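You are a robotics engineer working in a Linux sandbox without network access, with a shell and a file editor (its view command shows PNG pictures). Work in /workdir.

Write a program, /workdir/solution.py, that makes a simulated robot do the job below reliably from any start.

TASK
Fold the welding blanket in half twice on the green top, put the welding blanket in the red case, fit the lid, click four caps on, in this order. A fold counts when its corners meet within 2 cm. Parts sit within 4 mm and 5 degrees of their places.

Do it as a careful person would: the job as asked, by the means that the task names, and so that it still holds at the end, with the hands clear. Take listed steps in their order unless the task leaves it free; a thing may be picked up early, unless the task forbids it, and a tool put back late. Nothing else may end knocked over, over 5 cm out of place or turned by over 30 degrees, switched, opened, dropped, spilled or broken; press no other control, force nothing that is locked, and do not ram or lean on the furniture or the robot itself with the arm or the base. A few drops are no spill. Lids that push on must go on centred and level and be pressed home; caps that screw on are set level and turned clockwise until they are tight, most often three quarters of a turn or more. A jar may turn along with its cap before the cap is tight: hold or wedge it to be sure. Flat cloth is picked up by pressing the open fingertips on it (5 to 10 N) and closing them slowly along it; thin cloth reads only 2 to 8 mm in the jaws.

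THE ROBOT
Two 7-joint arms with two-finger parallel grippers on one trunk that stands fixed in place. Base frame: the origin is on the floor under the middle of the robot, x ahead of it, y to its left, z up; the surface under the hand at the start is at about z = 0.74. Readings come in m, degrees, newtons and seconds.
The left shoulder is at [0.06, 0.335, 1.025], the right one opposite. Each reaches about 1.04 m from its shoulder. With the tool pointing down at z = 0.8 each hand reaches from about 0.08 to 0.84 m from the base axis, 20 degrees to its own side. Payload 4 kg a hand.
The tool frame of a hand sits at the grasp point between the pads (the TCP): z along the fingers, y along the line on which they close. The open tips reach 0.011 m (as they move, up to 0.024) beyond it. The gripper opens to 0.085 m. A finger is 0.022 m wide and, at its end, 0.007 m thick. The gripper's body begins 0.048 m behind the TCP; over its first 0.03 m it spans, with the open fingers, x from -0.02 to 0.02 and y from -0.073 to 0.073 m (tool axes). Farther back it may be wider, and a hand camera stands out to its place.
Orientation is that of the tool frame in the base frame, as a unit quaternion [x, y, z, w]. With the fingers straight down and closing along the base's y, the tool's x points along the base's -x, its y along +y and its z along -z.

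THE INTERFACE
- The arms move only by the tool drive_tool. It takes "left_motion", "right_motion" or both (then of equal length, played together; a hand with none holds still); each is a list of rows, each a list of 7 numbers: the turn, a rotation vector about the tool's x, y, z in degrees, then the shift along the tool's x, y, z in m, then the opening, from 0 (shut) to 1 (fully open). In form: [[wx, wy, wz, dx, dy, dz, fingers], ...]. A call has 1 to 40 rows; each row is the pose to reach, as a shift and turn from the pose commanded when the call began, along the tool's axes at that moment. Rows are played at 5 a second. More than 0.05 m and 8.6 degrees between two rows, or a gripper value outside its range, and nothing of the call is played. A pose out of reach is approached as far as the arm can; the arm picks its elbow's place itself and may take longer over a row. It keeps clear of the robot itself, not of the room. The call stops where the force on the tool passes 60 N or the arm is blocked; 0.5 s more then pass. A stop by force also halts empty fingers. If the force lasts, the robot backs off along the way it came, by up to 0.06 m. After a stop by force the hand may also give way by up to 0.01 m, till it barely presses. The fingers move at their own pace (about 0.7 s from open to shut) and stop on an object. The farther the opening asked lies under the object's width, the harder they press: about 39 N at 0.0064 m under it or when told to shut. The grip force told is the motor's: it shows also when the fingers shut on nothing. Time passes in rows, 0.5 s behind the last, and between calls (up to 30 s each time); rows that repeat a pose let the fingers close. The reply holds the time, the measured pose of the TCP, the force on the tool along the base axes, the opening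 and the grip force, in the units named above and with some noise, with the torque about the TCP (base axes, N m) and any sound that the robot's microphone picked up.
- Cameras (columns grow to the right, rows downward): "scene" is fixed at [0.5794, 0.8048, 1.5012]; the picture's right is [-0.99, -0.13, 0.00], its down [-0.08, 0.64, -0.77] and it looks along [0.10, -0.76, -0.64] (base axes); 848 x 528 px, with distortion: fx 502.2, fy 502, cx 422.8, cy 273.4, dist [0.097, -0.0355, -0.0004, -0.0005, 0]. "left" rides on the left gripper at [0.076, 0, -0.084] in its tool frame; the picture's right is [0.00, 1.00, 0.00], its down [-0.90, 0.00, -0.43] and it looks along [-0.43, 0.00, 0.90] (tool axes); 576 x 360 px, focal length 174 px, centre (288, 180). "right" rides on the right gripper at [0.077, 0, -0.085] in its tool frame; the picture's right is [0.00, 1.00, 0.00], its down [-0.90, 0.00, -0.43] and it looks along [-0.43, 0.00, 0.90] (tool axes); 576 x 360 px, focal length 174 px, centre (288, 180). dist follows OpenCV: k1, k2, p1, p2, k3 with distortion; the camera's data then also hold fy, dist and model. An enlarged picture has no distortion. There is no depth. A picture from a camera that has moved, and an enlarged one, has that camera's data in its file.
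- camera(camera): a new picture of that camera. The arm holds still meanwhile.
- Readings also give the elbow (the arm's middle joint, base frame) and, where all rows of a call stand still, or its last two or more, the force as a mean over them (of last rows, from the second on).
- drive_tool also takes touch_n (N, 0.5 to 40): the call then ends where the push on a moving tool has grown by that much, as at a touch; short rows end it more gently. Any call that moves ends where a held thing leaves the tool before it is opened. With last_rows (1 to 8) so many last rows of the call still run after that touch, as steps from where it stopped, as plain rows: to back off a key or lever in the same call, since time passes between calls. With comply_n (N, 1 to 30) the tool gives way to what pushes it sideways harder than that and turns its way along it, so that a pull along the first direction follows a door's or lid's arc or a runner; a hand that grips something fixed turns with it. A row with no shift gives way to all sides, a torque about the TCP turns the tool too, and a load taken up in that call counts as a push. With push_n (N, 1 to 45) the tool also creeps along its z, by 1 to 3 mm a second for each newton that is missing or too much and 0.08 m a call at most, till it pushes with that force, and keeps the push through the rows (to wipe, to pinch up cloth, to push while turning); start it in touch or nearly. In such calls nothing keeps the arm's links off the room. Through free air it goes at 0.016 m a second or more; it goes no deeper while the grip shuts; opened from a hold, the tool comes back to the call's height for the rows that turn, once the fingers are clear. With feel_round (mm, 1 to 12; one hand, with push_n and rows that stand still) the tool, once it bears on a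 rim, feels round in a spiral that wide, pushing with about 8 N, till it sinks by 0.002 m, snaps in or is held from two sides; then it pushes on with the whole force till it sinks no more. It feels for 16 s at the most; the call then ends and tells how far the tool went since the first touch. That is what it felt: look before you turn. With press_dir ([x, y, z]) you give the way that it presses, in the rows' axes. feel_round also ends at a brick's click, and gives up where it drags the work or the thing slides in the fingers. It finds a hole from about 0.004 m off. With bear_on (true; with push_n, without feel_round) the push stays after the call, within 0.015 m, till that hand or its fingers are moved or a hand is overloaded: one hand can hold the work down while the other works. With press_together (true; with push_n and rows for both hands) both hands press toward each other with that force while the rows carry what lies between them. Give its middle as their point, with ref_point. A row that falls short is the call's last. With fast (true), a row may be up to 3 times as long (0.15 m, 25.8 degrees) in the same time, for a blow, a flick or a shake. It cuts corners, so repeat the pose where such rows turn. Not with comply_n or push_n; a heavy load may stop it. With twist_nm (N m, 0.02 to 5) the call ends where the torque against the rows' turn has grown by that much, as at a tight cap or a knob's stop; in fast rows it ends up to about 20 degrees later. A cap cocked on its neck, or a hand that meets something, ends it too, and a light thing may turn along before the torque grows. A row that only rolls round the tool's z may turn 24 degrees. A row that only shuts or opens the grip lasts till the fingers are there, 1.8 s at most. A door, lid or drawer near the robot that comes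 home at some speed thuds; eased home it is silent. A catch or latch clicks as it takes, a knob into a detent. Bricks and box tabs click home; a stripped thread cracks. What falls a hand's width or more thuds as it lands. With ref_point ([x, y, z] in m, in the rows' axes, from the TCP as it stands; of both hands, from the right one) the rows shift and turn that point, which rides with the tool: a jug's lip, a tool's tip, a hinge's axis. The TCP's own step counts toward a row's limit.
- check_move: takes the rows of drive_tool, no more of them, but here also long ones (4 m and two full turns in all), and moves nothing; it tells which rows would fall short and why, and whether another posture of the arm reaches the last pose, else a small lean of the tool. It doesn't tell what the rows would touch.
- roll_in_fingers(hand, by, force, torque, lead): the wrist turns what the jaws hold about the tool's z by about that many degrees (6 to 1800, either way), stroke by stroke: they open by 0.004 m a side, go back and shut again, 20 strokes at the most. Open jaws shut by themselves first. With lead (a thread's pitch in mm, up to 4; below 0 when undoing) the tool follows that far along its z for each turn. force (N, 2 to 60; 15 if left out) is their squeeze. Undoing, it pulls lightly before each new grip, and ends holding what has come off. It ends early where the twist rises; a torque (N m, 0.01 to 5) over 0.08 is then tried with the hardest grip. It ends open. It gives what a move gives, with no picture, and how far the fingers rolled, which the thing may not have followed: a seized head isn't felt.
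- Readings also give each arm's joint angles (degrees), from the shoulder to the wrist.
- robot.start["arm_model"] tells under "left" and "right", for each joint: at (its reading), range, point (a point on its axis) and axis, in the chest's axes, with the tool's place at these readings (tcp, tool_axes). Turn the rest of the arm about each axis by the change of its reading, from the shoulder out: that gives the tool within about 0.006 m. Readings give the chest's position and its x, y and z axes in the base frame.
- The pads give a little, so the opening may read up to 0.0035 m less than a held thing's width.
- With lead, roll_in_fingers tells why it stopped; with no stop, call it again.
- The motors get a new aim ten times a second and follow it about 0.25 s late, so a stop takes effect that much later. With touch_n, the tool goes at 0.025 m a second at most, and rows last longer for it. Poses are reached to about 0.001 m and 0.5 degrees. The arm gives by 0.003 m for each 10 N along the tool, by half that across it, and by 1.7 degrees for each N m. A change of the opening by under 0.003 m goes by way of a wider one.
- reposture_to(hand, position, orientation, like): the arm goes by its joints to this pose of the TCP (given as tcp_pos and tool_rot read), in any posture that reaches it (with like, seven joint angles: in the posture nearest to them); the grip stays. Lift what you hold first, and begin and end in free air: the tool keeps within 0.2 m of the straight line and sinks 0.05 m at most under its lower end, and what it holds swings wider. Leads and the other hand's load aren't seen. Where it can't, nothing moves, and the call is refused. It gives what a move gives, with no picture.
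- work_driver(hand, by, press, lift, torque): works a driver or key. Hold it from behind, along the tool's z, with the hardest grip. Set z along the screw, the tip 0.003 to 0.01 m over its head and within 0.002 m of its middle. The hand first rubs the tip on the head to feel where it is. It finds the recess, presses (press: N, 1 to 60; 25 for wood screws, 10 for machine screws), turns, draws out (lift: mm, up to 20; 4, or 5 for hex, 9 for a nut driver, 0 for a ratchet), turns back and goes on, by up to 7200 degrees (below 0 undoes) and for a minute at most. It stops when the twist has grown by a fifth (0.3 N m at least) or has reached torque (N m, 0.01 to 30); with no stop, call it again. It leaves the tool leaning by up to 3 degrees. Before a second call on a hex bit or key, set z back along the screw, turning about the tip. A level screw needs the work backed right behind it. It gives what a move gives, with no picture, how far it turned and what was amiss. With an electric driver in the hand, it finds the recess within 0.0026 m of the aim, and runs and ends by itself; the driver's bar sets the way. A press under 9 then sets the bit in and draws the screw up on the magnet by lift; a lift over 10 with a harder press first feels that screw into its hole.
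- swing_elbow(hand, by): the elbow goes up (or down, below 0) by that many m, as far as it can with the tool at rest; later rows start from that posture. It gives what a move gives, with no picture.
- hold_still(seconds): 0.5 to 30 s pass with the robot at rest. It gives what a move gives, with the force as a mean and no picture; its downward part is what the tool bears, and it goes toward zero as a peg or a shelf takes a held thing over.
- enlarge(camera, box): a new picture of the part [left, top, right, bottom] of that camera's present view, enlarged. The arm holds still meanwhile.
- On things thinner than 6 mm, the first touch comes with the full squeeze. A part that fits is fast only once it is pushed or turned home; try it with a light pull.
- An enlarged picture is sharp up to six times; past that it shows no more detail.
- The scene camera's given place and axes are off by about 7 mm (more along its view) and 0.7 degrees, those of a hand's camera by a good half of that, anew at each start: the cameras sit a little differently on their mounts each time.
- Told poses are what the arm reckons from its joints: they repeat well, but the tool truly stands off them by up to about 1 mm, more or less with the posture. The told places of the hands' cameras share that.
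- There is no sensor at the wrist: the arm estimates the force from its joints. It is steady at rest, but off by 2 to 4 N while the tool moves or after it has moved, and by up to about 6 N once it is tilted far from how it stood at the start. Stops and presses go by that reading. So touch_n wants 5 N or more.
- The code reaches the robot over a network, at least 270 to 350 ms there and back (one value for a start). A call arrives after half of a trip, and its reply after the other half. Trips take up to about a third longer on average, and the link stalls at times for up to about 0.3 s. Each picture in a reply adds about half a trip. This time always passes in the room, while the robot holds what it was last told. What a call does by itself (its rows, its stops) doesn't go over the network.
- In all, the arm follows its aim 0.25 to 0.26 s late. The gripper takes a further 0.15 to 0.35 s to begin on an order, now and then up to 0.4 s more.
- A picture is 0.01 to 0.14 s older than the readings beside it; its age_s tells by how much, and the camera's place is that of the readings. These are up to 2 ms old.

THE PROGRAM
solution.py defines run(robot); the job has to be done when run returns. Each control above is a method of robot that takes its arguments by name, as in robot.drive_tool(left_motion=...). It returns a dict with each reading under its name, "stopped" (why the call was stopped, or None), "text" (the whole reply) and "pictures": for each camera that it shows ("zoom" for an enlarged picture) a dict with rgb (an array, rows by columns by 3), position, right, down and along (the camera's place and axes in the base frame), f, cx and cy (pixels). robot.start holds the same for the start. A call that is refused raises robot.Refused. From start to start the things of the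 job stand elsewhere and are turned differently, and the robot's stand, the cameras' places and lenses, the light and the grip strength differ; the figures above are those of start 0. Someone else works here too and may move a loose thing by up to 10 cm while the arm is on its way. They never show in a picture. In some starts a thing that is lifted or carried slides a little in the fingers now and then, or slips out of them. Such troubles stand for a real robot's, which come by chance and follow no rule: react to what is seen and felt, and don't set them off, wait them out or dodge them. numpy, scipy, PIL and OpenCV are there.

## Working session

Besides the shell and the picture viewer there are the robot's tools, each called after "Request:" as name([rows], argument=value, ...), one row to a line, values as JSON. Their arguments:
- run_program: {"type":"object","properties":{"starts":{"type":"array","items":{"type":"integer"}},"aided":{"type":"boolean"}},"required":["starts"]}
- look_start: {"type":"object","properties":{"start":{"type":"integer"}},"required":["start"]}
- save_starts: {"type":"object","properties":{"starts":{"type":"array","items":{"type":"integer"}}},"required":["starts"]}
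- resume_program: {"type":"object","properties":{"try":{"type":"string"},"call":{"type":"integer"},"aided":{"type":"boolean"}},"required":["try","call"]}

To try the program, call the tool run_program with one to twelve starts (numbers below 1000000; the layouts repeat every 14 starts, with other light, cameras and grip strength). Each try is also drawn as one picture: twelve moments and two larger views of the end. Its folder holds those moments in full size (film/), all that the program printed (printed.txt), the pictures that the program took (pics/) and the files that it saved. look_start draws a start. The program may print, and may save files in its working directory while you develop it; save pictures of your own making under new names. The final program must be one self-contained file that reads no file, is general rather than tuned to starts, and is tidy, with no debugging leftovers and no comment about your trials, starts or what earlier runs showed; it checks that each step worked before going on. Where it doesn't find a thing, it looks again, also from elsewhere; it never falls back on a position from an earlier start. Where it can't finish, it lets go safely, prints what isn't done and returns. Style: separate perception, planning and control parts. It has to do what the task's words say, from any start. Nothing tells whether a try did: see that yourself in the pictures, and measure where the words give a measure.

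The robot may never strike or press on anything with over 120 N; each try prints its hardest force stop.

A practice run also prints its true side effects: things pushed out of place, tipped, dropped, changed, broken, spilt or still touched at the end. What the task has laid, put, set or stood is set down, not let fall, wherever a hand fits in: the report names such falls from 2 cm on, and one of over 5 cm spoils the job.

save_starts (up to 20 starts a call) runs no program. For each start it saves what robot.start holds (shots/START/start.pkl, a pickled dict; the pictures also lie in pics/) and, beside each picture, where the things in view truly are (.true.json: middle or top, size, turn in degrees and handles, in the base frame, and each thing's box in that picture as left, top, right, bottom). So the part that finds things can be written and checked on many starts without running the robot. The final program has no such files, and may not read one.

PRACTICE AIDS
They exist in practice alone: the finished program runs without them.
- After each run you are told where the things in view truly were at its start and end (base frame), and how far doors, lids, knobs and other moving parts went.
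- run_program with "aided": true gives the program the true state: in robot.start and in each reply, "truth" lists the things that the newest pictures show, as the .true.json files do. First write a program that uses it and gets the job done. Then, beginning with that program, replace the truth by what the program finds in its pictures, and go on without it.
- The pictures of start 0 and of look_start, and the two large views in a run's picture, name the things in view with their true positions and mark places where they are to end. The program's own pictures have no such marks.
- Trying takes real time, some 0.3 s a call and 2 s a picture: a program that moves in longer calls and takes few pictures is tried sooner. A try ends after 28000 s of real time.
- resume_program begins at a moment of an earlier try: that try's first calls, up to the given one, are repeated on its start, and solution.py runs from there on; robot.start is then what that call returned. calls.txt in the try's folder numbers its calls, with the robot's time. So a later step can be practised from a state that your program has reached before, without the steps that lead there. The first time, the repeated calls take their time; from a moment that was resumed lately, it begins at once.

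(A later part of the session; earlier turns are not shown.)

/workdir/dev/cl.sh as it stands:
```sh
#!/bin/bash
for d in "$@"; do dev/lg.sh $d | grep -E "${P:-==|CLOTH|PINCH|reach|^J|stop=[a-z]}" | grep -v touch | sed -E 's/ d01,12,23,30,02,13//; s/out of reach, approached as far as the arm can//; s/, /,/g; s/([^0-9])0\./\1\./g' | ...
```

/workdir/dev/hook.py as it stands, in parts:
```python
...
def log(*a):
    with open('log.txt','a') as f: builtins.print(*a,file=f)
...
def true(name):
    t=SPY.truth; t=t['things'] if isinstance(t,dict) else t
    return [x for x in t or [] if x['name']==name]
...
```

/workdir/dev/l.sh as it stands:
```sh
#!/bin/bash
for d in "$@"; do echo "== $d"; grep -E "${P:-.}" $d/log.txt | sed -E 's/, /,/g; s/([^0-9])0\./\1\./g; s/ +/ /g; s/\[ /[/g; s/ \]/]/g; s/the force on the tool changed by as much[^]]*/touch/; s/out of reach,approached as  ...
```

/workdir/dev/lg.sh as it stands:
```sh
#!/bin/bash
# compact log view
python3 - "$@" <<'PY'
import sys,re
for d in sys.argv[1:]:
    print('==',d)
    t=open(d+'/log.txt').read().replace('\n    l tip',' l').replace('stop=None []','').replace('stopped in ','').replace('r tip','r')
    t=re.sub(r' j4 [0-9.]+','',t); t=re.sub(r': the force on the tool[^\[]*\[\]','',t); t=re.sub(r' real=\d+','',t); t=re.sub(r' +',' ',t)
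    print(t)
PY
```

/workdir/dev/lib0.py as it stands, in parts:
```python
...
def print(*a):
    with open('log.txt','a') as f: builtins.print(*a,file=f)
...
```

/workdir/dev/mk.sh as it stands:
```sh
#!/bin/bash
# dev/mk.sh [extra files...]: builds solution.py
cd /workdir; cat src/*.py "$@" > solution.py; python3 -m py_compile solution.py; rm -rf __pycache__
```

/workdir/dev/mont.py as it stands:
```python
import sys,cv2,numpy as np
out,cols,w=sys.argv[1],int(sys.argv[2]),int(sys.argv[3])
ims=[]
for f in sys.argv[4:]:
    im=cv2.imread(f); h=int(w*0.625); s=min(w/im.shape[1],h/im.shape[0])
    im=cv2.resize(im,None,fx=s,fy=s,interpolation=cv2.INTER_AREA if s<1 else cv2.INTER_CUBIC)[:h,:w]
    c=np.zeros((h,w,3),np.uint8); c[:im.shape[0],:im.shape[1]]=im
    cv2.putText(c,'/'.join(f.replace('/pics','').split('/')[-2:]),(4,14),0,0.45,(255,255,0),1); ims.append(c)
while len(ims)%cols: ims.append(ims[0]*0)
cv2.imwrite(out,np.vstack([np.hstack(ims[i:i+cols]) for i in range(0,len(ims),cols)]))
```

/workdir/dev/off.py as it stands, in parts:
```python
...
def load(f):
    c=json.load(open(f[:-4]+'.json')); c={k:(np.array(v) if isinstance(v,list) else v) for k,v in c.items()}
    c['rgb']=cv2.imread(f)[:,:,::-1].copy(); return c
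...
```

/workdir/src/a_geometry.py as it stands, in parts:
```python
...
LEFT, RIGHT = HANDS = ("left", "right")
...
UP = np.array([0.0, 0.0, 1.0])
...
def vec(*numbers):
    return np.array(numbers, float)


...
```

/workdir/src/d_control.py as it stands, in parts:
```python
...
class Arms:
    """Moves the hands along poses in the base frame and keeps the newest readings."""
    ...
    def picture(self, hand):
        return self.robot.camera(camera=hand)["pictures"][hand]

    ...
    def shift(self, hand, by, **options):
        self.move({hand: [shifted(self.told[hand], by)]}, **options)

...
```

```bash
cd /workdir && W=420 dev/l.sh runs/028_start9; W=330 dev/l.sh runs/028_start12; W=400 dev/l.sh runs/028_start1 | tail -8; python3 -c "
import pickle
for s in range(20):
    d=pickle.load(open(f'shots/{s}/start.pkl','rb')); print(s,d['left_tcp_pos'],d['right_tcp_pos'],d['left_joint angles'],d['right_joint angles'])"
```

```text
== runs/028_start9
1 [travel<_spot_blanket<survey] t=2.6 r=2 l [.5922 .2473 .9912] F[.5,-.6,-1.2] w.0 g20 J[44,71,121,82,-82,117,-175] | r [.6075 -.1603 .9725] F[-.6,-.5,-.2] w.0 g19 J[1,33,-28,74,18,65,109] !! ['left hand OOR: row 7 (row 7: joint 6,7 at its end (1 is at the shoulder); short by .005 m and 1.0 degrees)']
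== runs/028_start12
1 [travel<_spot_blanket<survey] t=2.9 r=2 l [.6501 .1676 .9546] F[.2,.5,-.4] w.0 g20 J[3,34,-22,75,16,57,92] | r [.6498 -.1667 .9545] F[.2,1.6,.7] w.0 g19 J[0,35,-27,75,20,58,90]
2 [picture<view<_spot_blanket] camera left
3 [picture<view<_spot_blanket] camera right
4 [travel<survey] t=6.1 r=5 l [.6686 .0524 .9552] F[1.0,.4,-.8] w.0 g20 J[14,42,-21,60,17,64,85] | r [.664 -.28 .954] F[2.8,2.8,-.1] w.0 g18 J[-11,35,-27,76,20,57,101]
5 [picture<view<survey] camera left
6 [picture<view<survey] camera right
7 [travel<survey] t=9.5 r=9 l [.6151 .0872 .8161] F[.0,-.2,-.9] w.0 g20 J[15,48,-15,73,14,54,66] | r [.6145 -.3321 .8171] F[-.2,.7,-.8] w.0 g18 J[-12,43,-20,86,18,48,86]
8 [picture<view<survey] camera left
9 [picture<view<survey] camera right
10 [travel<survey] t=14.5 r=14 l [.6625 .0733 .9926] F[-.7,.9,-.6] w.0 g20 J[26,33,7,69,-6,57,-18] | r [.655 -.2901 .9926] F[.5,.7,-.5] w.0 g19 J[5,25,2,82,-2,51,-2]
11 [picture<view<survey] camera left
12 [picture<view<survey] camera right
13 [travel<survey] t=18.9 r=19 l [.6051 .0313 .8178] F[.5,1.0,-.7] w.0 g20 J[41,50,25,70,-23,58,-93] | r [.6043 -.2756 .8168] F[1.9,1.5,-.1] w.0 g18 J[18,41,21,89,-19,47,-70]
14 [picture<view<survey] camera left
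15 [picture<view<survey] camera right
16 [travel<survey] t=22.1 r=23 l [.6759 .0686 .956] F[.4,.3,-.2] w.0 g20 J[34,42,26,61,-21,65,-85] | r [.6709 -.2976 .9558] F[1.1,2.3,.3] w.0 g18 J[15,33,22,76,-16,57,-66]
17 [picture<view<survey] camera left
18 [picture<view<survey] camera right
19 [travel<rest<make_way_for] t=27.7 r=28 l [.4495 .5499 .9805] F[.4,.8,-.1] w.0 g20 J[-20,12,18,103,-16,54,47]
20 [travel<look<find_case] t=30.7 r=31 r [.675 -.4888 .9521] F[.0,.4,-.7] w.0 g18 J[-10,32,7,78,-6,49,5]
21 [picture<view<look] camera right
22 [travel<rest<make_way_for] t=33.9 r=35 r [.4501 -.5496 .9798] F[2.6,.7,-.1] w.0 g18 J[-33,12,2,103,-12,52,42]
23 [travel<look<search] t=37.1 r=37 l [.6675 .2818 .9723] F[-.2,1.4,.3] w.0 g19 J[13,28,14,82,-10,50,8]
24 [picture<view<look] camera left
25 [travel<look<search] t=39.8 r=40 l [.5423 .2608 .9723] F[.1,-.1,-.4] w.0 g19 J[18,13,13,105,-6,41,6]
26 [picture<view<look] camera left
{'left': array([-.0017, .0095,-.002 ,-.0004,-.0004,-.0031]),'right': array([.0024, .007 , .0013, .0015,-.0009,-.0039])} .5117139459219785 Plate(centre=array([.7163,-.4864]),yaw=np.float64(-89.98277668920787),z=.7895) Plate(centre=array([.7742,.3001]),yaw=np.float64(270.39884863085973),z=np.float64(.7433378231658131)) [array([.67
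27 [travel<look<search] t=42.6 r=43 l [.7048 .3035 .9723] F[1.3,1.0,.2] w.0 g19 J[11,33,16,74,-12,53,9]
28 [picture<view<look] camera left
29 [travel<_take<_carry] t=47.0 r=47 l [.7748 .2995 .8151] F[1.2,-1.0,.1] w.0516 g0 J[-4,72,-6,20,-5,87,92]
30 [picture<view<_take] camera left
lid Plate(centre=array([.7746,.2996]),yaw=np.float64(270.3644013030367),z=np.float64(.7432710204965661)) Plate(centre=array([.7739,.3002]),yaw=np.float64(270.4102966350236),z=np.float64(.743834411227961)) [{'name': 'case lid','centre': [.774,.3,.758],'size': [.256,.308,.036],'yaw': -90.0,'tilt': 0,'foot_top_z': [.74,.776],'handl
31 [travel<_take<_carry] t=49.0 r=49 l [.7736 .3006 .7891] F[.8,.7,-1.1] w.0516 g0 J[-4,73,-6,23,-5,84,92]
32 [touch<_take<_carry] t=51.2 r=51 l [.7737 .3006 .7543] F[.4,.2,.6] w.0512 g0 J[-4,74,-6,25,-5,80,93]
33 [set_fingers<_take<_carry] t=53.3 r=54 l [.7737 .3007 .7551] F[.7,.2,-.8] w.0159 g25 J[-4,74,-6,25,-5,80,93]
34 [travel<_carry<fit] t=58.7 r=60 l [.6666 -.0599 .7882] F[.8,1.1,-3.5] w.0159 g25 J[25,66,-6,39,-4,69,63]
35 [picture<view<_carry] camera left
held Plate(centre=array([.6667,-.0598]),yaw=np.float64(-90.04957458490134),z=np.float64(.7675014562851681)) goal Plate(centre=array([.6667,-.06]),yaw=np.float64(-89.98277668920787),z=.7434999999999999) [{'name': 'case lid','centre': [.667,-.06,.782],'size': [.256,.308,.036],'yaw': -90.0,'tilt': 0,'foot_top_z': [.763,.801],'handl
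36 [_carry<fit] t=60.4 r=64 l [.6667 -.0594 .7687] F[1.3,-.5,-3.1] w.0159 g24 J[26,67,-4,40,-6,66,64]
37 [touch<_carry<fit] t=62.4 r=69 l [.6669 -.0595 .7668] F[.4,.3,-3.3] w.0159 g25 J[26,67,-4,40,-6,66,64] !! ["stopped in row 5 (left hand): touch]
38 [set_fingers<_carry<fit] t=64.0 r=71 l [.667 -.0595 .7669] F[1.4,-.6,-1.5] w.0516 g0 J[26,67,-4,40,-6,66,64]
39 [shift<_carry<fit] t=65.2 r=72 l [.6669 -.0594 .8069] F[1.4,-.2,-1.4] w.0516 g0 J[26,65,-5,38,-6,71,63]
40 [travel<rest<make_way_for] t=70.3 r=77 l [.4487 .5499 .9788] F[-.9,1.4,-.5] w.0 g20 J[-18,12,22,103,-17,54,48]
41 [travel<look<find_case] t=72.9 r=80 r [.6553 -.4714 .9521] F[.2,2.5,.2] w.0 g18 J[-10,29,5,83,-5,46,4]
42 [picture<view<look] camera right
43 [travel<_take<_carry] t=77.7 r=84 r [.6675 -.0591 .8137] F[.8,.8,.7] w.0516 g0 J[18,60,-16,47,15,73,59]
44 [picture<view<_take] camera right
lid Plate(centre=array([.6667,-.06]),yaw=np.float64(-89.98277668920787),z=.7434999999999999) Plate(centre=array([.6679,-.0608]),yaw=np.float64(-90.01920704573389),z=np.float64(.7450575495130046)) [{'name': 'case lid','centre': [.667,-.06,.759],'size': [.256,.308,.036],'yaw': -90.0,'tilt': 0,'foot_top_z': [.741,.778],'handles': [
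45 [travel<_take<_carry] t=79.8 r=87 r [.6679 -.0597 .7898] F[4.0,.7,-.7] w.0516 g0 J[18,62,-16,48,15,70,58]
46 [touch<_take<_carry] t=82.1 r=89 r [.6679 -.0598 .7536] F[1.5,1.2,.6] w.0516 g0 J[18,64,-15,50,15,66,58]
47 [set_fingers<_take<_carry] t=84.5 r=91 r [.668 -.0597 .7541] F[1.4,.8,.1] w.0159 g25 J[18,64,-15,50,15,66,58]
48 [travel<_carry<fit] t=86.9 r=95 r [.6733 -.1032 .8377] F[1.7,-1.2,-.5] w.0 g20 J[14,57,-16,49,14,74,62] !! ['stopped in row 8 (right hand): the held thing left the tool; the commanded pose is now the measured one']
43 [picture<view<look] camera right
44 [travel<_take<_carry] t=84.9 r=94 r [.6655 .0194 .8118] F[-.1,-1.4,-.4] w.0513 g0 J[35,67,22,31,-20,83,66]
45 [picture<view<_take] camera right
lid Plate(centre=array([.6663,.02]),yaw=np.float64(-90.00591573529289),z=.7434999999999999) Plate(centre=array([.667 ,.0197]),yaw=np.float64(-90.37360997851513),z=np.float64(.7447094020043018)) [{'name': 'case lid','centre': [.667,.019,.759],'size': [.256,.308,.036],'yaw': -90.0,'tilt': 0,'foot_top_z': [.741,.778],'handles': [[.667,.019,.768]]}]
46 [travel<_take<_carry] t=86.9 r=97 r [.666 .0188 .7879] F[.8,-1.0,-1.2] w.0513 g0 J[35,68,21,33,-20,80,66]
47 [touch<_take<_carry] t=89.1 r=99 r [.6668 .0193 .7529] F[-.3,.2,-1.7] w.0513 g0 J[35,70,21,35,-20,76,66]
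48 [set_fingers<_take<_carry] t=91.1 r=101 r [.6667 .0192 .7527] F[-.3,-.1,-1.7] w.016 g38 J[35,70,21,35,-20,76,66]
49 [travel<_carry<fit] t=93.5 r=105 r [.6739 -.0225 .838] F[-.3,-1.2,-1.5] w.0 g27 J[32,63,20,35,-18,82,69] !! ['stopped in row 8 (right hand): the held thing left the tool; the commanded pose is now the measured one']
0 [0.4178, 0.1922, 1.0718] [0.5055, -0.1989, 1.0198] [-2.8, 12.3, -29.6, 89.6, 6.1, 79.8, 152.6] [-15.7, 31.8, -53.6, 81.7, 25.5, 79.2, 141.6]
1 [0.5137, 0.4349, 0.9937] [0.3752, -0.0207, 1.0707] [25.5, 34.0, 64.5, 87.5, -31.0, 78.2, -138.3] [44.5, 18.1, 0.3, 80.0, -0.1, 81.9, 135.8]
2 [0.4906, 0.2344, 1.0328] [0.51, -0.1881, 1.0484] [-5.6, 21.2, -26.0, 85.1, 9.5, 75.9, 158.8] [-10.3, 29.3, -46.6, 76.4, 21.1, 82.9, 144.8]
3 [0.5475, 0.3733, 1.0091] [0.5352, -0.0953, 0.9935] [15.2, 28.0, 33.0, 80.1, -15.3, 76.2, -161.7] [9.9, 35.7, -30.3, 71.1, 17.5, 77.6, 140.8]
4 [0.4678, 0.2765, 1.0179] [0.5175, -0.1658, 1.0367] [-36.6, 30.5, -69.0, 91.8, 28.9, 77.9, 144.1] [-4.1, 30.3, -40.7, 75.0, 19.4, 81.6, 144.5]
5 [0.4854, 0.2446, 1.0491] [0.448, -0.1036, 1.0733] [-19.9, 23.9, -46.9, 83.6, 17.5, 80.0, 152.4] [14.2, 21.0, -23.9, 77.4, 8.4, 83.4, 142.3]
6 [0.5193, 0.2622, 0.9928] [0.5235, -0.1459, 1.0161] [-30.9, 43.5, -74.7, 84.8, 41.9, 83.4, 135.6] [-1.4, 32.7, -40.3, 75.2, 20.8, 79.3, 142.0]
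7 [0.517, 0.3552, 1.005] [0.5328, -0.1045, 0.9867] [23.5, 25.1, 40.3, 87.3, -16.6, 73.7, -161.1] [7.3, 35.8, -33.3, 73.3, 19.4, 76.4, 139.9]
8 [0.5103, 0.187, 0.9907] [0.4998, -0.2121, 0.9857] [-9.2, 31.1, -43.4, 84.1, 21.7, 73.3, 143.7] [-16.8, 31.6, -50.9, 87.7, 25.2, 72.8, 142.6]
9 [0.4842, 0.3977, 1.0834] [0.523, -0.1465, 1.0323] [32.3, 23.1, 63.2, 81.9, -20.5, 87.4, -150.2] [-1.2, 31.9, -40.0, 73.1, 20.0, 81.8, 142.8]
10 [0.5087, 0.1914, 1.016] [0.4298, -0.1621, 1.09] [-5.1, 27.4, -35.0, 81.6, 15.8, 75.8, 149.3] [-7.8, 17.8, -44.6, 82.5, 12.4, 84.7, 143.5]
11 [0.5, 0.3599, 1.0722] [0.5143, -0.1769, 1.0045] [36.9, 26.0, 65.0, 81.5, -23.5, 87.1, -153.1] [-9.4, 32.5, -47.2, 80.7, 23.9, 76.9, 141.3]
12 [0.4346, 0.1496, 1.0664] [0.424, -0.1809, 1.0775] [-3.7, 19.2, -41.3, 84.5, 12.7, 81.1, 142.1] [-14.2, 16.9, -48.9, 86.8, 12.8, 82.0, 144.6]
13 [0.501, 0.2107, 1.0314] [0.4393, -0.1362, 1.0593] [-23.0, 36.4, -68.6, 81.4, 33.7, 84.6, 135.4] [-0.3, 20.3, -38.9, 84.0, 12.7, 80.0, 140.9]
14 [0.4204, 0.1856, 1.0815] [0.5011, -0.211, 1.0477] [-1.8, 12.8, -29.8, 87.2, 6.4, 81.8, 151.7] [-17.2, 29.2, -53.2, 79.4, 23.2, 82.6, 144.6]
15 [0.4623, 0.3753, 1.0369] [0.3759, -0.0196, 1.0466] [121.5, -47.0, 80.3, 93.5, 46.3, 94.5, 139.3] [42.1, 18.9, -3.1, 83.5, 1.0, 77.6, 134.7]
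16 [0.4742, 0.2664, 1.0692] [0.5149, -0.1747, 1.0127] [-27.3, 22.6, -53.1, 83.4, 18.1, 82.9, 154.0] [-6.5, 30.9, -42.3, 79.5, 20.7, 77.5, 143.9]
17 [0.5381, 0.3216, 0.9928] [0.525, -0.1397, 0.9876] [37.6, 35.2, 63.2, 85.1, -31.8, 79.0, -152.7] [1.2, 33.5, -36.2, 78.0, 19.7, 74.7, 142.1]
18 [0.4769, 0.2604, 1.0529] [0.4503, -0.0931, 1.0908] [-29.1, 25.9, -59.0, 84.9, 22.2, 81.7, 149.4] [17.7, 21.4, -20.8, 73.3, 7.4, 86.7, 142.4]
19 [0.5376, 0.4005, 1.0118] [0.5256, -0.1388, 0.9973] [25.5, 33.0, 58.3, 81.6, -27.9, 80.7, -147.0] [-0.7, 34.1, -40.2, 76.7, 21.7, 76.8, 140.6]
```

```bash
cd /workdir && ls runs/028_start12 runs/028_start12/film runs/028_start12/pics | head -70; W=330 dev/l.sh runs/028_start1 | sed -n 30,44p; cat dev/e17.py; dev/lg.sh runs/027_start12 | tail -32 | cut -c1-250
```

```text
runs/028_start12:
calls.txt
film
film.png
log.txt
mounts.pkl
pics
printed.txt
solution.py

runs/028_start12/film:
00_0s.png
01_6s.png
02_20s.png
03_28s.png
04_34s.png
05_40s.png
06_53s.png
07_59s.png
08_64s.png
09_70s.png
10_85s.png
11_87s.png

runs/028_start12/pics:
000_left.json
000_left.png
000_right.json
000_right.png
000_scene.json
000_scene.png
002_left.json
002_left.png
003_right.json
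003_right.png
006_left.json
006_left.png
007_right.json
007_right.png
009_left.json
009_left.png
010_right.json
010_right.png
013_left.json
013_left.png
014_right.json
014_right.png
016_left.json
016_left.png
017_right.json
017_right.png
020_left.json
020_left.png
021_right.json
021_right.png
025_right.json
025_right.png
029_left.json
029_left.png
032_left.json
032_left.png
034_left.json
034_left.png
037_left.json
037_left.png
044_left.json
044_left.png
053_right.json
053_right.png
056_right.json
28 [travel<look<search] t=48.5 r=50 l [.6935 .4968 .9716] F[-.7,-.5,.3] w.0 g30 J[-2,35,22,71,-17,55,12]
29 [picture<view<look] camera left
30 [travel<_take<_carry] t=51.4 r=53 l [.7612 .5142 .8123] F[-.4,.5,1.8] w.0513 g0 J[-12,71,17,21,-16,85,18]
31 [picture<view<_take] camera left
lid Plate(centre=array([.7606,.5144]),yaw=np.float64(359.872987577481),z=np.float64(.7430353106497518)) Plate(centre=array([.7606,.5147]),yaw=np.float64(359.89247925606986),z=np.float64(.7431813764637988)) [{'name': 'case lid','centre': [.76,.515,.758],'size': [.256,.308,.036],'yaw': .0,'tilt': 0,'foot_top_z': [.74,.776],'handle
32 [travel<_take<_carry] t=53.4 r=55 l [.7606 .5146 .7872] F[-.4,-1.1,.6] w.0513 g0 J[-12,73,17,20,-16,85,18]
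33 [touch<_take<_carry] t=55.6 r=57 l [.7604 .5146 .7517] F[-.8,-1.9,.8] w.0513 g0 J[-11,75,17,23,-16,81,18]
34 [set_fingers<_take<_carry] t=57.8 r=59 l [.7607 .5145 .7525] F[-2.6,-1.7,.6] w.016 g38 J[-11,75,17,23,-16,80,19]
35 [travel<_carry<fit] t=64.8 r=68 l [.6663 .0196 .7873] F[-.8,-1.5,-1.6] w.016 g38 J[27,64,2,41,-2,73,64]
36 [picture<view<_carry] camera left
held Plate(centre=array([.6629,.0233]),yaw=np.float64(-91.7092531094391),z=np.float64(.7814240573117474)) goal Plate(centre=array([.6663,.02]),yaw=np.float64(-90.00591573529289),z=.7434999999999999) [{'name': 'case lid','centre': [.666,.02,.793],'size': [.256,.308,.036],'yaw': -90.0,'tilt': 1,'foot_top_z': [.772,.814],'handles':
37 [_carry<fit] t=66.5 r=70 l [.6658 .02 .7665] F[-.8,-.3,-1.8] w.016 g38 J[27,65,2,43,-2,71,64]
38 [touch<_carry<fit] t=69.4 r=78 l [.6672 .0199 .7548] F[-1.8,.3,-.1] w.016 g37 J[27,66,1,44,-2,69,64] !! ["stopped in row 10 (left hand): touch]
39 [set_fingers<_carry<fit] t=71.2 r=81 l [.666 .0199 .7542] F[-1.1,-.7,1.2] w.0513 g0 J[27,66,2,43,-2,70,64]
40 [shift<_carry<fit] t=72.6 r=83 l [.6665 .0192 .7941] F[-.2,-.3,.0] w.0513 g0 J[27,64,2,41,-1,74,63]
def run(robot):
    A=Arms(robot)
    def scene(): robot.camera(camera='scene')
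    c=vec(*true('welding blanket')[0]['centre']); lid=true('case lid')[0]; caps=[vec(*t['centre']) for t in true('black cap')]
    cs=vec(*true('blanket case')[0]['top']); yt=cs[1]+.385
    park={h:Pose(vec(.45,yt+SIDE[h]*.42,.98),aim(0,15)) for h in HANDS}
    A.set_fingers(HANDS,0)
    A.travel(RIGHT,park[RIGHT])
    for h in HANDS:
        s=SIDE[h]
        for t,d,hd,ln in[(c,.36,-s*125,15),(c,.38,None,20),(c+[0,s*.05,0],.34,s*75,15),(c+[-.15,s*.15,0],.19,s*80,5),(c+[-.15,s*.15,0],.19,-s*100,5)]:
            A.travel(h,plan_look(h,t,d,hd,ln),0); A.picture(h)
        A.travel(h,park[h])
    h=LEFT
    A.travel(h,plan_look(h,vec(.7,yt+.4,.74),.38)); A.picture(h)
    lc=vec(*lid['centre']); yaw=lid['yaw']
    opts=[(max(wrist_roll(h,lc,yaw+k),wrist_roll(h,vec(.72,yt),-90+k)),k) for k in(0,180)]; k=min(opts)[1]; log(opts)
    A.travel(h,plan_look(h,at_height(lc,.74),.28,yaw+k,5)._replace(opening=.6)); A.picture(h)
    lid=true('case lid')[0]; log(lid); lc=vec(*lid['centre']); yaw=lid['yaw']
    robot.enlarge(camera=h,box=[188,60,388,210])
    G=within_reach(h,Pose(at_height(lc,.752),aim(yaw+k),.6))
    A.travel(h,raised(G,.05),0); A.picture(h); log(true('case lid'))
    A.move({h:[G]},step=.015); A.set_fingers([h],0); A.shift(h,.03*UP,step=.01); A.picture(h); log(true('case lid'))
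    P=Pose(vec(.72,yt,.752),about('z',-90-yaw)*G.rot)
    A.travel(h,raised(P,.008),.78,step=.03); A.touch(h,raised(P,-.005)); A.set_fingers([h],.6); A.travel(h,park[h])
    h=RIGHT
    A.travel(h,plan_look(h,at_height(cs,.79),.28,90,5)._replace(opening=.6)); A.picture(h); log(true('red case'))
    robot.enlarge(camera=h,box=[178,60,398,210])
    A.travel(h,plan_look(h,vec(.72,yt,.74),.28,90,5)); A.picture(h)
    lid=true('case lid')[0]; log(lid); lc=vec(*lid['centre']); yaw=lid['yaw']
    G=Pose(at_height(lc,.753),aim(yaw+180),.6)
    A.travel(h,raised(G,.05),0); A.move({h:[G]},step=.015); A.set_fingers([h],0)
    P=Pose(at_height(cs,.802),aim(90))
    A.travel(h,raised(P,.025),.835,step=.03); A.picture(h); log(true('case lid'))
    A.touch(h,raised(P,-.01)); A.picture(h); log(true('case lid'))
    A.press(h,12,feel_round=5); A.picture(h); log(true('case lid'),true('red case'))
    A.set_fingers([h],.6); A.travel(h,plan_look(h,at_height(cs,.79),.28)._replace(opening=.5)); A.picture(h); log(true('case lid'),true('red case'))
    for sx,sy in((1,-1),(-1,1)):
        p=cs+[sx*.14,sy*.06,.09]
        A.travel(h,Pose(p,aim(azimuth(h,p),21))); A.picture(h); robot.enlarge(camera=h,box=[208,120,368,220])
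10 [picture] camera left
11 [travel] t=29.7 r=25 l [0.6159 0.0534 0.8177] F[0.8, 0.5, -0.4] w0.0 g20 J[9, 54, -37, 68, 34, 62, 52]
12 [picture] camera left
13 [travel] t=34.5 r=30 l [0.4497 0.3203 0.9806] F[0.8, 1.0, -0.1] w0.0 g20 J[-18, 4, -21, 113, 3, 48, -4]
14 [travel] t=39.1 r=34 r [ 0.6987 -0.1335 0.9737] F[0.2, 0.3, -1.7] w0.0 g15 J[2, 44, -34, 57, 27, 69, 92]
15 [picture] camera right
16 [travel] t=43.8 r=39 r [ 0.698 -0.1476 0.9927] F[2.5, 2.1, 0.2] w0.0 g14 J[10, 35, -10, 66, 7, 58, -4]
17 [picture] camera right
18 [travel] t=48.0 r=42 r [ 0.7132 -0.1994 0.9561] F[0.0, 0.2, 0.7] w0.0 g15 J[15, 40, 8, 62, -7, 62, -82]
19 [picture] camera right
20 [travel] t=50.8 r=45 r [ 0.6049 -0.2501 0.8178] F[2.5, -0.3, 0.4] w0.0 g15 J[14, 40, 9, 87, -8, 46, -81]
21 [picture] camera right
22 [travel] t=57.6 r=51 r [ 0.6148 -0.3071 0.8179] F[0.8, 0.9, 2.5] w0.0 g15 J[-18, 47, -37, 85, 33, 53, 72]
23 [picture] camera right
24 [travel] t=62.3 r=56 r [ 0.4496 -0.5205 0.9804] F[1.6, 0.5, -1.4] w0.0 g15 J[-52, 11, -24, 104, -3, 51, 31]
25 [travel] t=64.7 r=58 l [0.6287 0.3037 0.9929] F[-0.5, 0.4, -0.2] w0.0 g20 J[-12, 24, -21, 87, 12, 50, -9]
26 [picture] camera left
[(np.float64(77.19362974821175), 0), (np.float64(133.3885135761115), 180)]
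27 [travel] t=68.8 r=61 l [0.7596 0.3064 0.9037] F[-0.2, 0.4, -0.4] w0.0516 g0 J[-6, 61, -33, 33, 29, 85, 78]
28 [picture] camera left
{'name': 'case lid', 'centre': [0.774, 0.3, 0.758], 'size': [0.256, 0.308, 0.036], 'yaw': -90.0, 'tilt': 0, 'foot_top_z': [0.74, 0.776], 'handles': [[0.774, 0.3, 0.767]]}
29 [] enlarge left
30 [travel] t=71.7 r=65 l [0.7738 0.3 0.8019] F[1.0, 0.6, 0.1] w0.0516 g0 J[-2, 73, -31, 21, 29, 87, 81]
31 [picture] camera left
[{'name': 'case lid', 'centre': [0.774, 0.3, 0.758], 'size': [0.256, 0.308, 0.036], 'yaw': -90.0, 'tilt': 0, 'foot_top_z': [0.74, 0.776], 'handles': [[0.774, 0.3, 0.767]]}]
32 [] t=73.8 r=68 l [0.7739 0.3 0.7519] F[0.0, 0.2, -0.1] w0.0516 g0 J[-3, 76, -30, 25, 29, 81, 80]
33 [set_fingers] t=75.8 r=70 l [0.7737 0.3003 0.7521] F[0.6, 0.4, -0.3] w0.0159 g25 J[-3, 76, -30, 25, 29, 81, 80]
34 [shift] t=77.3 r=71 l [0.7737 0.2993 0.7822] F[-0.3, 0.7, -2.5] w0.0159 g25 J[-2, 75, -30, 21, 29, 86, 81]
35 [picture] camera left
[{'name': 'case lid', 'centre': [0.774, 0.3, 0.788], 'size': [0.256, 0.308, 0.036], 'yaw': -90.0, 'tilt': 0, 'foot_top_z': [0.769, 0.807], 'handles': [[0.774, 0.3, 0.797]]}]
36 [travel] t=83.9 r=84 l [ 0.7171 -0.0983 0.7741] F[-0.2, -0.1, -2.2] w0.0159 g25 J[32, 83, -28, 2, 28, 85, 56] !! ['left hand out of reach, approached as far as the arm can: row 24 (row 24: joint 4 at its end (1 is at the shoulder); short by 0.005 
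```

View /workdir/runs/028_start12/film.png

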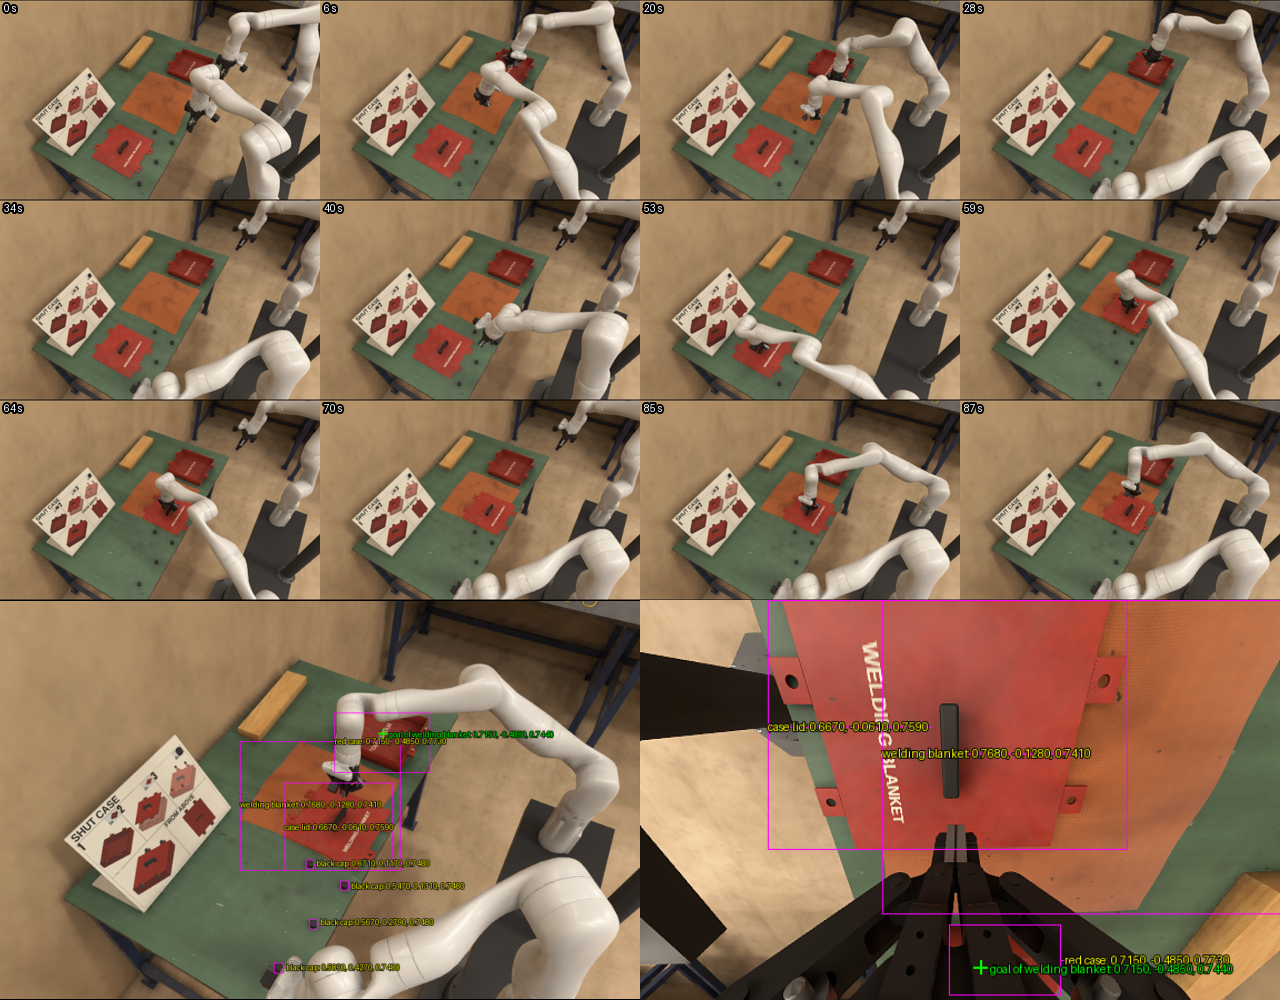

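```bash
cd /workdir && W=250 dev/l.sh runs/027_start1 | tail -28;  W=250 dev/l.sh runs/027_start12 | tail -5; cat runs/028_start12/calls.txt | tail -5 | cut -c1-600
```

```text
26 [travel] t=71.2 r=70 l [.6311 .4818 .9917] F[-1.0,-1.6,.4] w.0 g30 J[-10,25,7,83,-5,51,4]
27 [picture] camera left
[(np.float64(60.40118867541399),0),(np.float64(175.57922687248902),180)]
28 [travel] t=73.9 r=74 l [.74 .5116 .9031] F[-1.0,-.3,-.5] w.0513 g0 J[-14,59,4,32,-4,83,16]
29 [picture] camera left
{'name': 'case lid','centre': [.76,.515,.758],'size': [.256,.308,.036],'yaw': .0,'tilt': 0,'foot_top_z': [.74,.776],'handles': [[.76,.515,.767]]}
30 [] enlarge left
31 [travel] t=76.8 r=78 l [.7598 .5146 .8017] F[.5,-.9,.1] w.0513 g0 J[-14,73,4,19,-4,86,15]
32 [picture] camera left
[{'name': 'case lid','centre': [.76,.515,.758],'size': [.256,.308,.036],'yaw': .0,'tilt': 0,'foot_top_z': [.74,.776],'handles': [[.76,.515,.767]]}]
33 [] t=78.8 r=81 l [.7599 .5145 .7519] F[-.1,-1.1,.4] w.0513 g0 J[-14,75,4,23,-4,80,16]
34 [set_fingers] t=81.1 r=85 l [.7604 .5151 .7524] F[-1.3,-1.3,.9] w.016 g38 J[-14,75,4,22,-4,80,15]
35 [shift] t=82.5 r=87 l [.76 .5149 .7814] F[-.5,-1.2,-2.6] w.016 g38 J[-14,74,4,20,-4,84,15]
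36 [picture] camera left
[{'name': 'case lid','centre': [.76,.515,.787],'size': [.256,.308,.036],'yaw': .0,'tilt': 0,'foot_top_z': [.769,.806],'handles': [[.76,.515,.796]]}]
37 [travel] t=89.5 r=97 l [.7199 .1002 .7604] F[-1.0,-1.3,-3.5] w.016 g38 J[15,69,-10,36,9,74,67]
38 [touch] t=91.6 r=105 l [.7205 .1001 .7538] F[-1.3,-.8,-2.5] w.016 g37 J[15,70,-10,36,9,73,67] !! ["stopped in row 7 (left hand): touch]
39 [set_fingers] t=93.5 r=108 l [.7207 .1 .7538] F[-.8,-.6,.5] w.0513 g0 J[15,70,-10,36,9,73,67]
40 [travel] t=98.1 r=111 l [.4505 .5207 .9791] F[.0,-2.1,-.8] w.0513 g0 J[-24,10,8,105,-12,52,40]
41 [travel] t=102.0 r=115 r [.7004 -.2926 .9541] F[.3,-2.0,-1.3] w.0513 g0 J[0,46,-9,50,6,78,83]
42 [picture] camera right
[{'name': 'red case','centre': [.715,-.285,.773],'size': [.256,.304,.067],'yaw': -90.0,'tilt': 0,'foot_top_z': [.74,.807]}]
43 [] enlarge right
44 [travel] t=106.1 r=120 r [.6935 .0764 .9008] F[-1.5,-.5,-3.0] w.0513 g0 J[31,63,-7,24,7,81,55]
45 [picture] camera right
{'name': 'case lid','centre': [.721,.1,.759],'size': [.256,.308,.036],'yaw': -90.0,'tilt': 0,'foot_top_z': [.741,.778],'handles': [[.721,.1,.768]]}
46 [travel] t=108.5 r=123 r [.7218 .1 .8034] F[-1.0,-.9,-2.1] w.0513 g0 J[32,77,-7,10,7,80,56] !! ['right hand OOR: row 5 (row 5: the arm is stretched; short by .002 m and 4.0 degrees)']
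47 [] t=109.5 r=125 r [.7212 .0994 .8] F[-.9,-1.0,-1.3] w.0513 g0 J[32,80,-7,3,7,85,56] !! ['right hand OOR: row 1 (row 1: joint 4 at its end (1 is at the shoulder); short by .009 m and 2.0 degrees)']
33 [set_fingers] t=75.8 r=70 l [.7737 .3003 .7521] F[.6,.4,-.3] w.0159 g25 J[-3,76,-30,25,29,81,80]
34 [shift] t=77.3 r=71 l [.7737 .2993 .7822] F[-.3,.7,-2.5] w.0159 g25 J[-2,75,-30,21,29,86,81]
35 [picture] camera left
[{'name': 'case lid','centre': [.774,.3,.788],'size': [.256,.308,.036],'yaw': -90.0,'tilt': 0,'foot_top_z': [.769,.807],'handles': [[.774,.3,.797]]}]
36 [travel] t=83.9 r=84 l [.7171 -.0983 .7741] F[-.2,-.1,-2.2] w.0159 g25 J[32,83,-28,2,28,85,56] !! ['left hand OOR: row 24 (row 24: joint 4 at its end (1 is at the shoulder); short by .005 m and 3.0 degrees)']
44 78.1 s camera
45 79.8 s drive_tool
46 82.1 s drive_tool
47 84.5 s drive_tool
48 86.9 s drive_tool
```

```bash
cd /workdir && cat > dev/e19.py <<'EOF'
def run(robot):
    A=Arms(robot); h=RIGHT; A.told[h]=A.told[h]._replace(opening=0.)
    for dz in(.004,.006,.01,.02,.04):
        A.shift(h,dz*UP,step=.005); A.picture(h); log(true('case lid'))
    robot.enlarge(camera='scene',box=[330,140,490,240])
    A.shift(h,vec(0,-.1,0),step=.025); A.picture(h); log(true('case lid'))
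    A.shift(h,vec(0,0,-.05),step=.025); A.picture(h); log(true('case lid'))
    A.shift(h,vec(0,0,.05),step=.025); A.picture(h); log(true('case lid'))
EOF
dev/mk.sh dev/e19.py dev/hook.py
```

```text
(no output)
```

Request:
resume_program(try="028_start12", call=47, aided=true)

```text
start 12: the program crashed; ended at 93 s after 9 calls; force stops 0; side effects: none; picture: runs/029_start12/film.png
truly, at the start (base frame, m): welding blanket middle [0.767, -0.128, 0.741], its own corners [[0.558, 0.073, 0.741], [0.571, -0.329, 0.741], [0.969, -0.322, 0.741], [0.956, 0.079, 0.741]], 100% lying open; green top top [0.87, -0.1, 0.74], turned -90.0 degrees; blanket case top [0.715, -0.485, 0.744], turned -90.0 degrees; case lid middle [0.774, 0.3, 0.758], turned -90.0 degrees; black cap middle [0.547, 0.131, 0.748], turned -64.0 degrees; black cap middle [0.671, 0.117, 0.748], turned 170.0 degrees; black cap middle [0.567, 0.279, 0.748], turned -137.0 degrees; black cap middle [0.585, 0.427, 0.748], turned 105.0 degrees
truly, at the end (base frame, m): welding blanket middle [0.768, -0.128, 0.741], its own corners [[0.558, 0.072, 0.741], [0.571, -0.328, 0.741], [0.969, -0.322, 0.741], [0.956, 0.079, 0.741]], 100% lying open; green top top [0.87, -0.1, 0.74], turned -90.0 degrees; blanket case top [0.715, -0.485, 0.744], turned -90.0 degrees; case lid middle [0.671, -0.06, 0.759], turned -90.0 degrees; black cap middle [0.547, 0.131, 0.748], turned -64.0 degrees; black cap middle [0.671, 0.117, 0.748], turned 170.0 degrees; black cap middle [0.567, 0.279, 0.748], turned -137.0 degrees; black cap middle [0.585, 0.427, 0.748], turned 105.0 degrees; red case middle [0.715, -0.485, 0.773], turned -90.0 degrees
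Traceback (most recent call last):
  File "solution.py", line 970, in run
    SPY=_Spy(robot); _run(SPY)
                     ~~~~^^^^^
  File "solution.py", line 929, in run
    A.shift(h,dz*UP,step=.005); A.picture(h); log(true('case lid'))
    ~~~~~~~^^^^^^^^^^^^^^^^^^^
  File "solution.py", line 636, in shift
    self.move({hand: [shifted(self.told[hand], by)]}, **options)
    ~~~~~~~~~^^^^^^^^^^^^^^^^^^^^^^^^^^^^^^^^^^^^^^^^^^^^^^^^^^^
  File "solution.py", line 604, in move
    self._play({hand: poses[first:first + 40] for hand, poses in rows.items()}, options)
    ~~~~~~~~~~^^^^^^^^^^^^^^^^^^^^^^^^^^^^^^^^^^^^^^^^^^^^^^^^^^^^^^^^^^^^^^^^^^^^^^^^^^
  File "solution.py", line 619, in _play
    raise Slipped("the load slipped from the fingers")
<run_path>.Slipped: the load slipped from the fingers
```

```bash
cd /workdir && dev/l.sh runs/029*
```

```text
== runs/029_start12
1 [shift] t=85.5 r=121 r [.6677 -.0599 .7572] F[2.2,1.3,-3.7] w.0159 g26 J[18,64,-16,50,15,67,58]
2 [picture] camera right
[{'name': 'case lid','centre': [.667,-.06,.762],'size': [.256,.308,.036],'yaw': -90.0,'tilt': 0,'foot_top_z': [.744,.781],'handles': [[.667,-.06,.771]]}]
3 [shift] t=87.3 r=127 r [.6682 -.0597 .7651] F[1.2,1.3,-3.6] w.0159 g24 J[18,63,-16,49,15,67,58]
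4 [picture] camera right
[{'name': 'case lid','centre': [.667,-.06,.77],'size': [.256,.308,.036],'yaw': -90.0,'tilt': 0,'foot_top_z': [.751,.788],'handles': [[.667,-.06,.779]]}]
5 [shift] t=89.0 r=130 r [.668 -.0599 .7749] F[2.8,1.3,-4.3] w.0159 g25 J[18,63,-16,49,15,69,58]
6 [picture] camera right
[{'name': 'case lid','centre': [.668,-.06,.78],'size': [.256,.308,.036],'yaw': -90.0,'tilt': 0,'foot_top_z': [.761,.798],'handles': [[.668,-.06,.789]]}]
7 [shift] t=91.2 r=135 r [.6688 -.0597 .7948] F[2.4,2.2,-1.7] w.0 g20 J[18,61,-16,48,15,71,59]
8 [picture] camera right
[{'name': 'case lid','centre': [.671,-.06,.759],'size': [.256,.308,.036],'yaw': -90.0,'tilt': 0,'foot_top_z': [.741,.778],'handles': [[.671,-.06,.768]]}]
9 [shift] t=92.7 r=137 r [.6681 -.0605 .7942] F[2.5,1.4,-1.1] w.0 g20 J[18,61,-16,48,15,71,59] !! ['stopped in row 1 (right hand): the held thing left the tool; the commanded pose is now the measured one']
```

```bash
cd /workdir && ls runs/026_start8/pics | grep png | tr '\n' ' '; P='CLOTH|outline' dev/cl.sh runs/026_start8; python3 dev/mont.py /tmp/m.png 2 576 runs/026_start8/pics/030_*.png runs/026_start8/pics/031_*.png runs/026_start8/pics/064_*.png runs/026_start8/pics/065_*.png
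```

```text
000_left.png 000_right.png 000_scene.png 001_scene.png 013_scene.png 025_scene.png 026_left.png 027_right.png 029_scene.png 030_left.png 031_right.png 033_scene.png 036_scene.png 048_scene.png 059_scene.png 060_left.png 061_right.png 063_scene.png 064_left.png 065_right.png 067_scene.png 070_scene.png 079_scene.png 085_scene.png 087_scene.png 088_right.png 090_scene.png 091_right.png 092_left.png 099_scene.png 100_right.png 101_zoom.png CLOTH slid [.689,-.123,.74] [[.491,.083,.726],[.495,-.318,.726],[.884,-.321,.741],[.882,.079,.741]] top .746 open 1.0 [401,389,400,391,563,554]
CLOTH F1drag [.641,-.127,.803] [[.732,.082,.946],[.734,-.315,.946],[.49,-.33,.72],[.5,.066,.699]] top .946 open .66 [397,332,396,339,528,510]
CLOTH F1half [.647,-.127,.76] [[.609,.082,.851],[.612,-.316,.851],[.55,-.334,.741],[.532,.066,.741]] top .851 open .53 [398,127,400,135,434,405]
CLOTH F1laid [.634,-.131,.745] [[.532,.066,.77],[.565,-.33,.784],[.55,-.334,.741],[.532,.066,.741]] top .784 open .52 [397,45,400,29,401,399]
CLOTH F1DONE [.633,-.13,.742] [[.525,.067,.743],[.55,-.328,.743],[.55,-.334,.741],[.532,.066,.741]] top .756 open .52 [395,6,400,7,401,394]
CLOTH slid [.696,-.126,.742] [[.489,-.213,.737],[.882,-.228,.743],[.886,-.229,.741],[.491,-.206,.735]] top .757 open .51 [393,4,395,7,397,391]
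outline [[.507,-.022,.741],[.489,-.213,.737],[.886,-.229,.741],[.904,-.034,.741]]
CLOTH F2drag [.638,-.134,.799] [[.724,-.211,.948],[.495,-.24,.714],[.493,-.243,.714],[.723,-.203,.945]] top .948 open .33 [328,3,328,8,330,326]
CLOTH F2half [.646,-.134,.76] [[.612,-.211,.853],[.542,-.247,.741],[.536,-.249,.743],[.61,-.203,.85]] top .853 open .3 [136,6,137,8,138,135]
CLOTH F2laid [.627,-.152,.746] [[.544,-.252,.776],[.533,-.246,.741],[.527,-.247,.743],[.545,-.244,.772]] top .776 open .27 [37,6,34,9,37,33]
CLOTH F2DONE [.626,-.151,.744] [[.541,-.253,.746],[.533,-.245,.741],[.527,-.247,.743],[.54,-.243,.744]] top .767 open .27 [12,6,13,10,15,7]
CLOTH slid [.583,-.151,.743] [[.498,-.253,.743],[.491,-.245,.732],[.487,-.247,.73],[.496,-.243,.741]] top .767 open .27 [15,4,14,10,18,10]
CLOTH gripped [.576,-.15,.744] [[.496,-.254,.754],[.489,-.242,.75],[.485,-.245,.753],[.495,-.244,.75]] top .767 open .26 [14,5,10,10,14,6]
CLOTH hang [.804,-.471,.945] [[.785,-.572,1.023],[.776,-.56,1.023],[.774,-.563,1.027],[.783,-.562,1.021]] top 1.027 open .09 [14,5,10,10,14,7]
CLOTH laid [.719,-.47,.765] [[.672,-.572,.814],[.664,-.56,.819],[.664,-.563,.824],[.669,-.562,.814]] top .828 open .22 [15,5,11,10,15,7]
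CLOTH DONE [.713,-.471,.75] [[.643,-.577,.751],[.626,-.567,.745],[.624,-.572,.747],[.64,-.567,.749]] top .776 open .26 [20,5,16,10,20,14]
```

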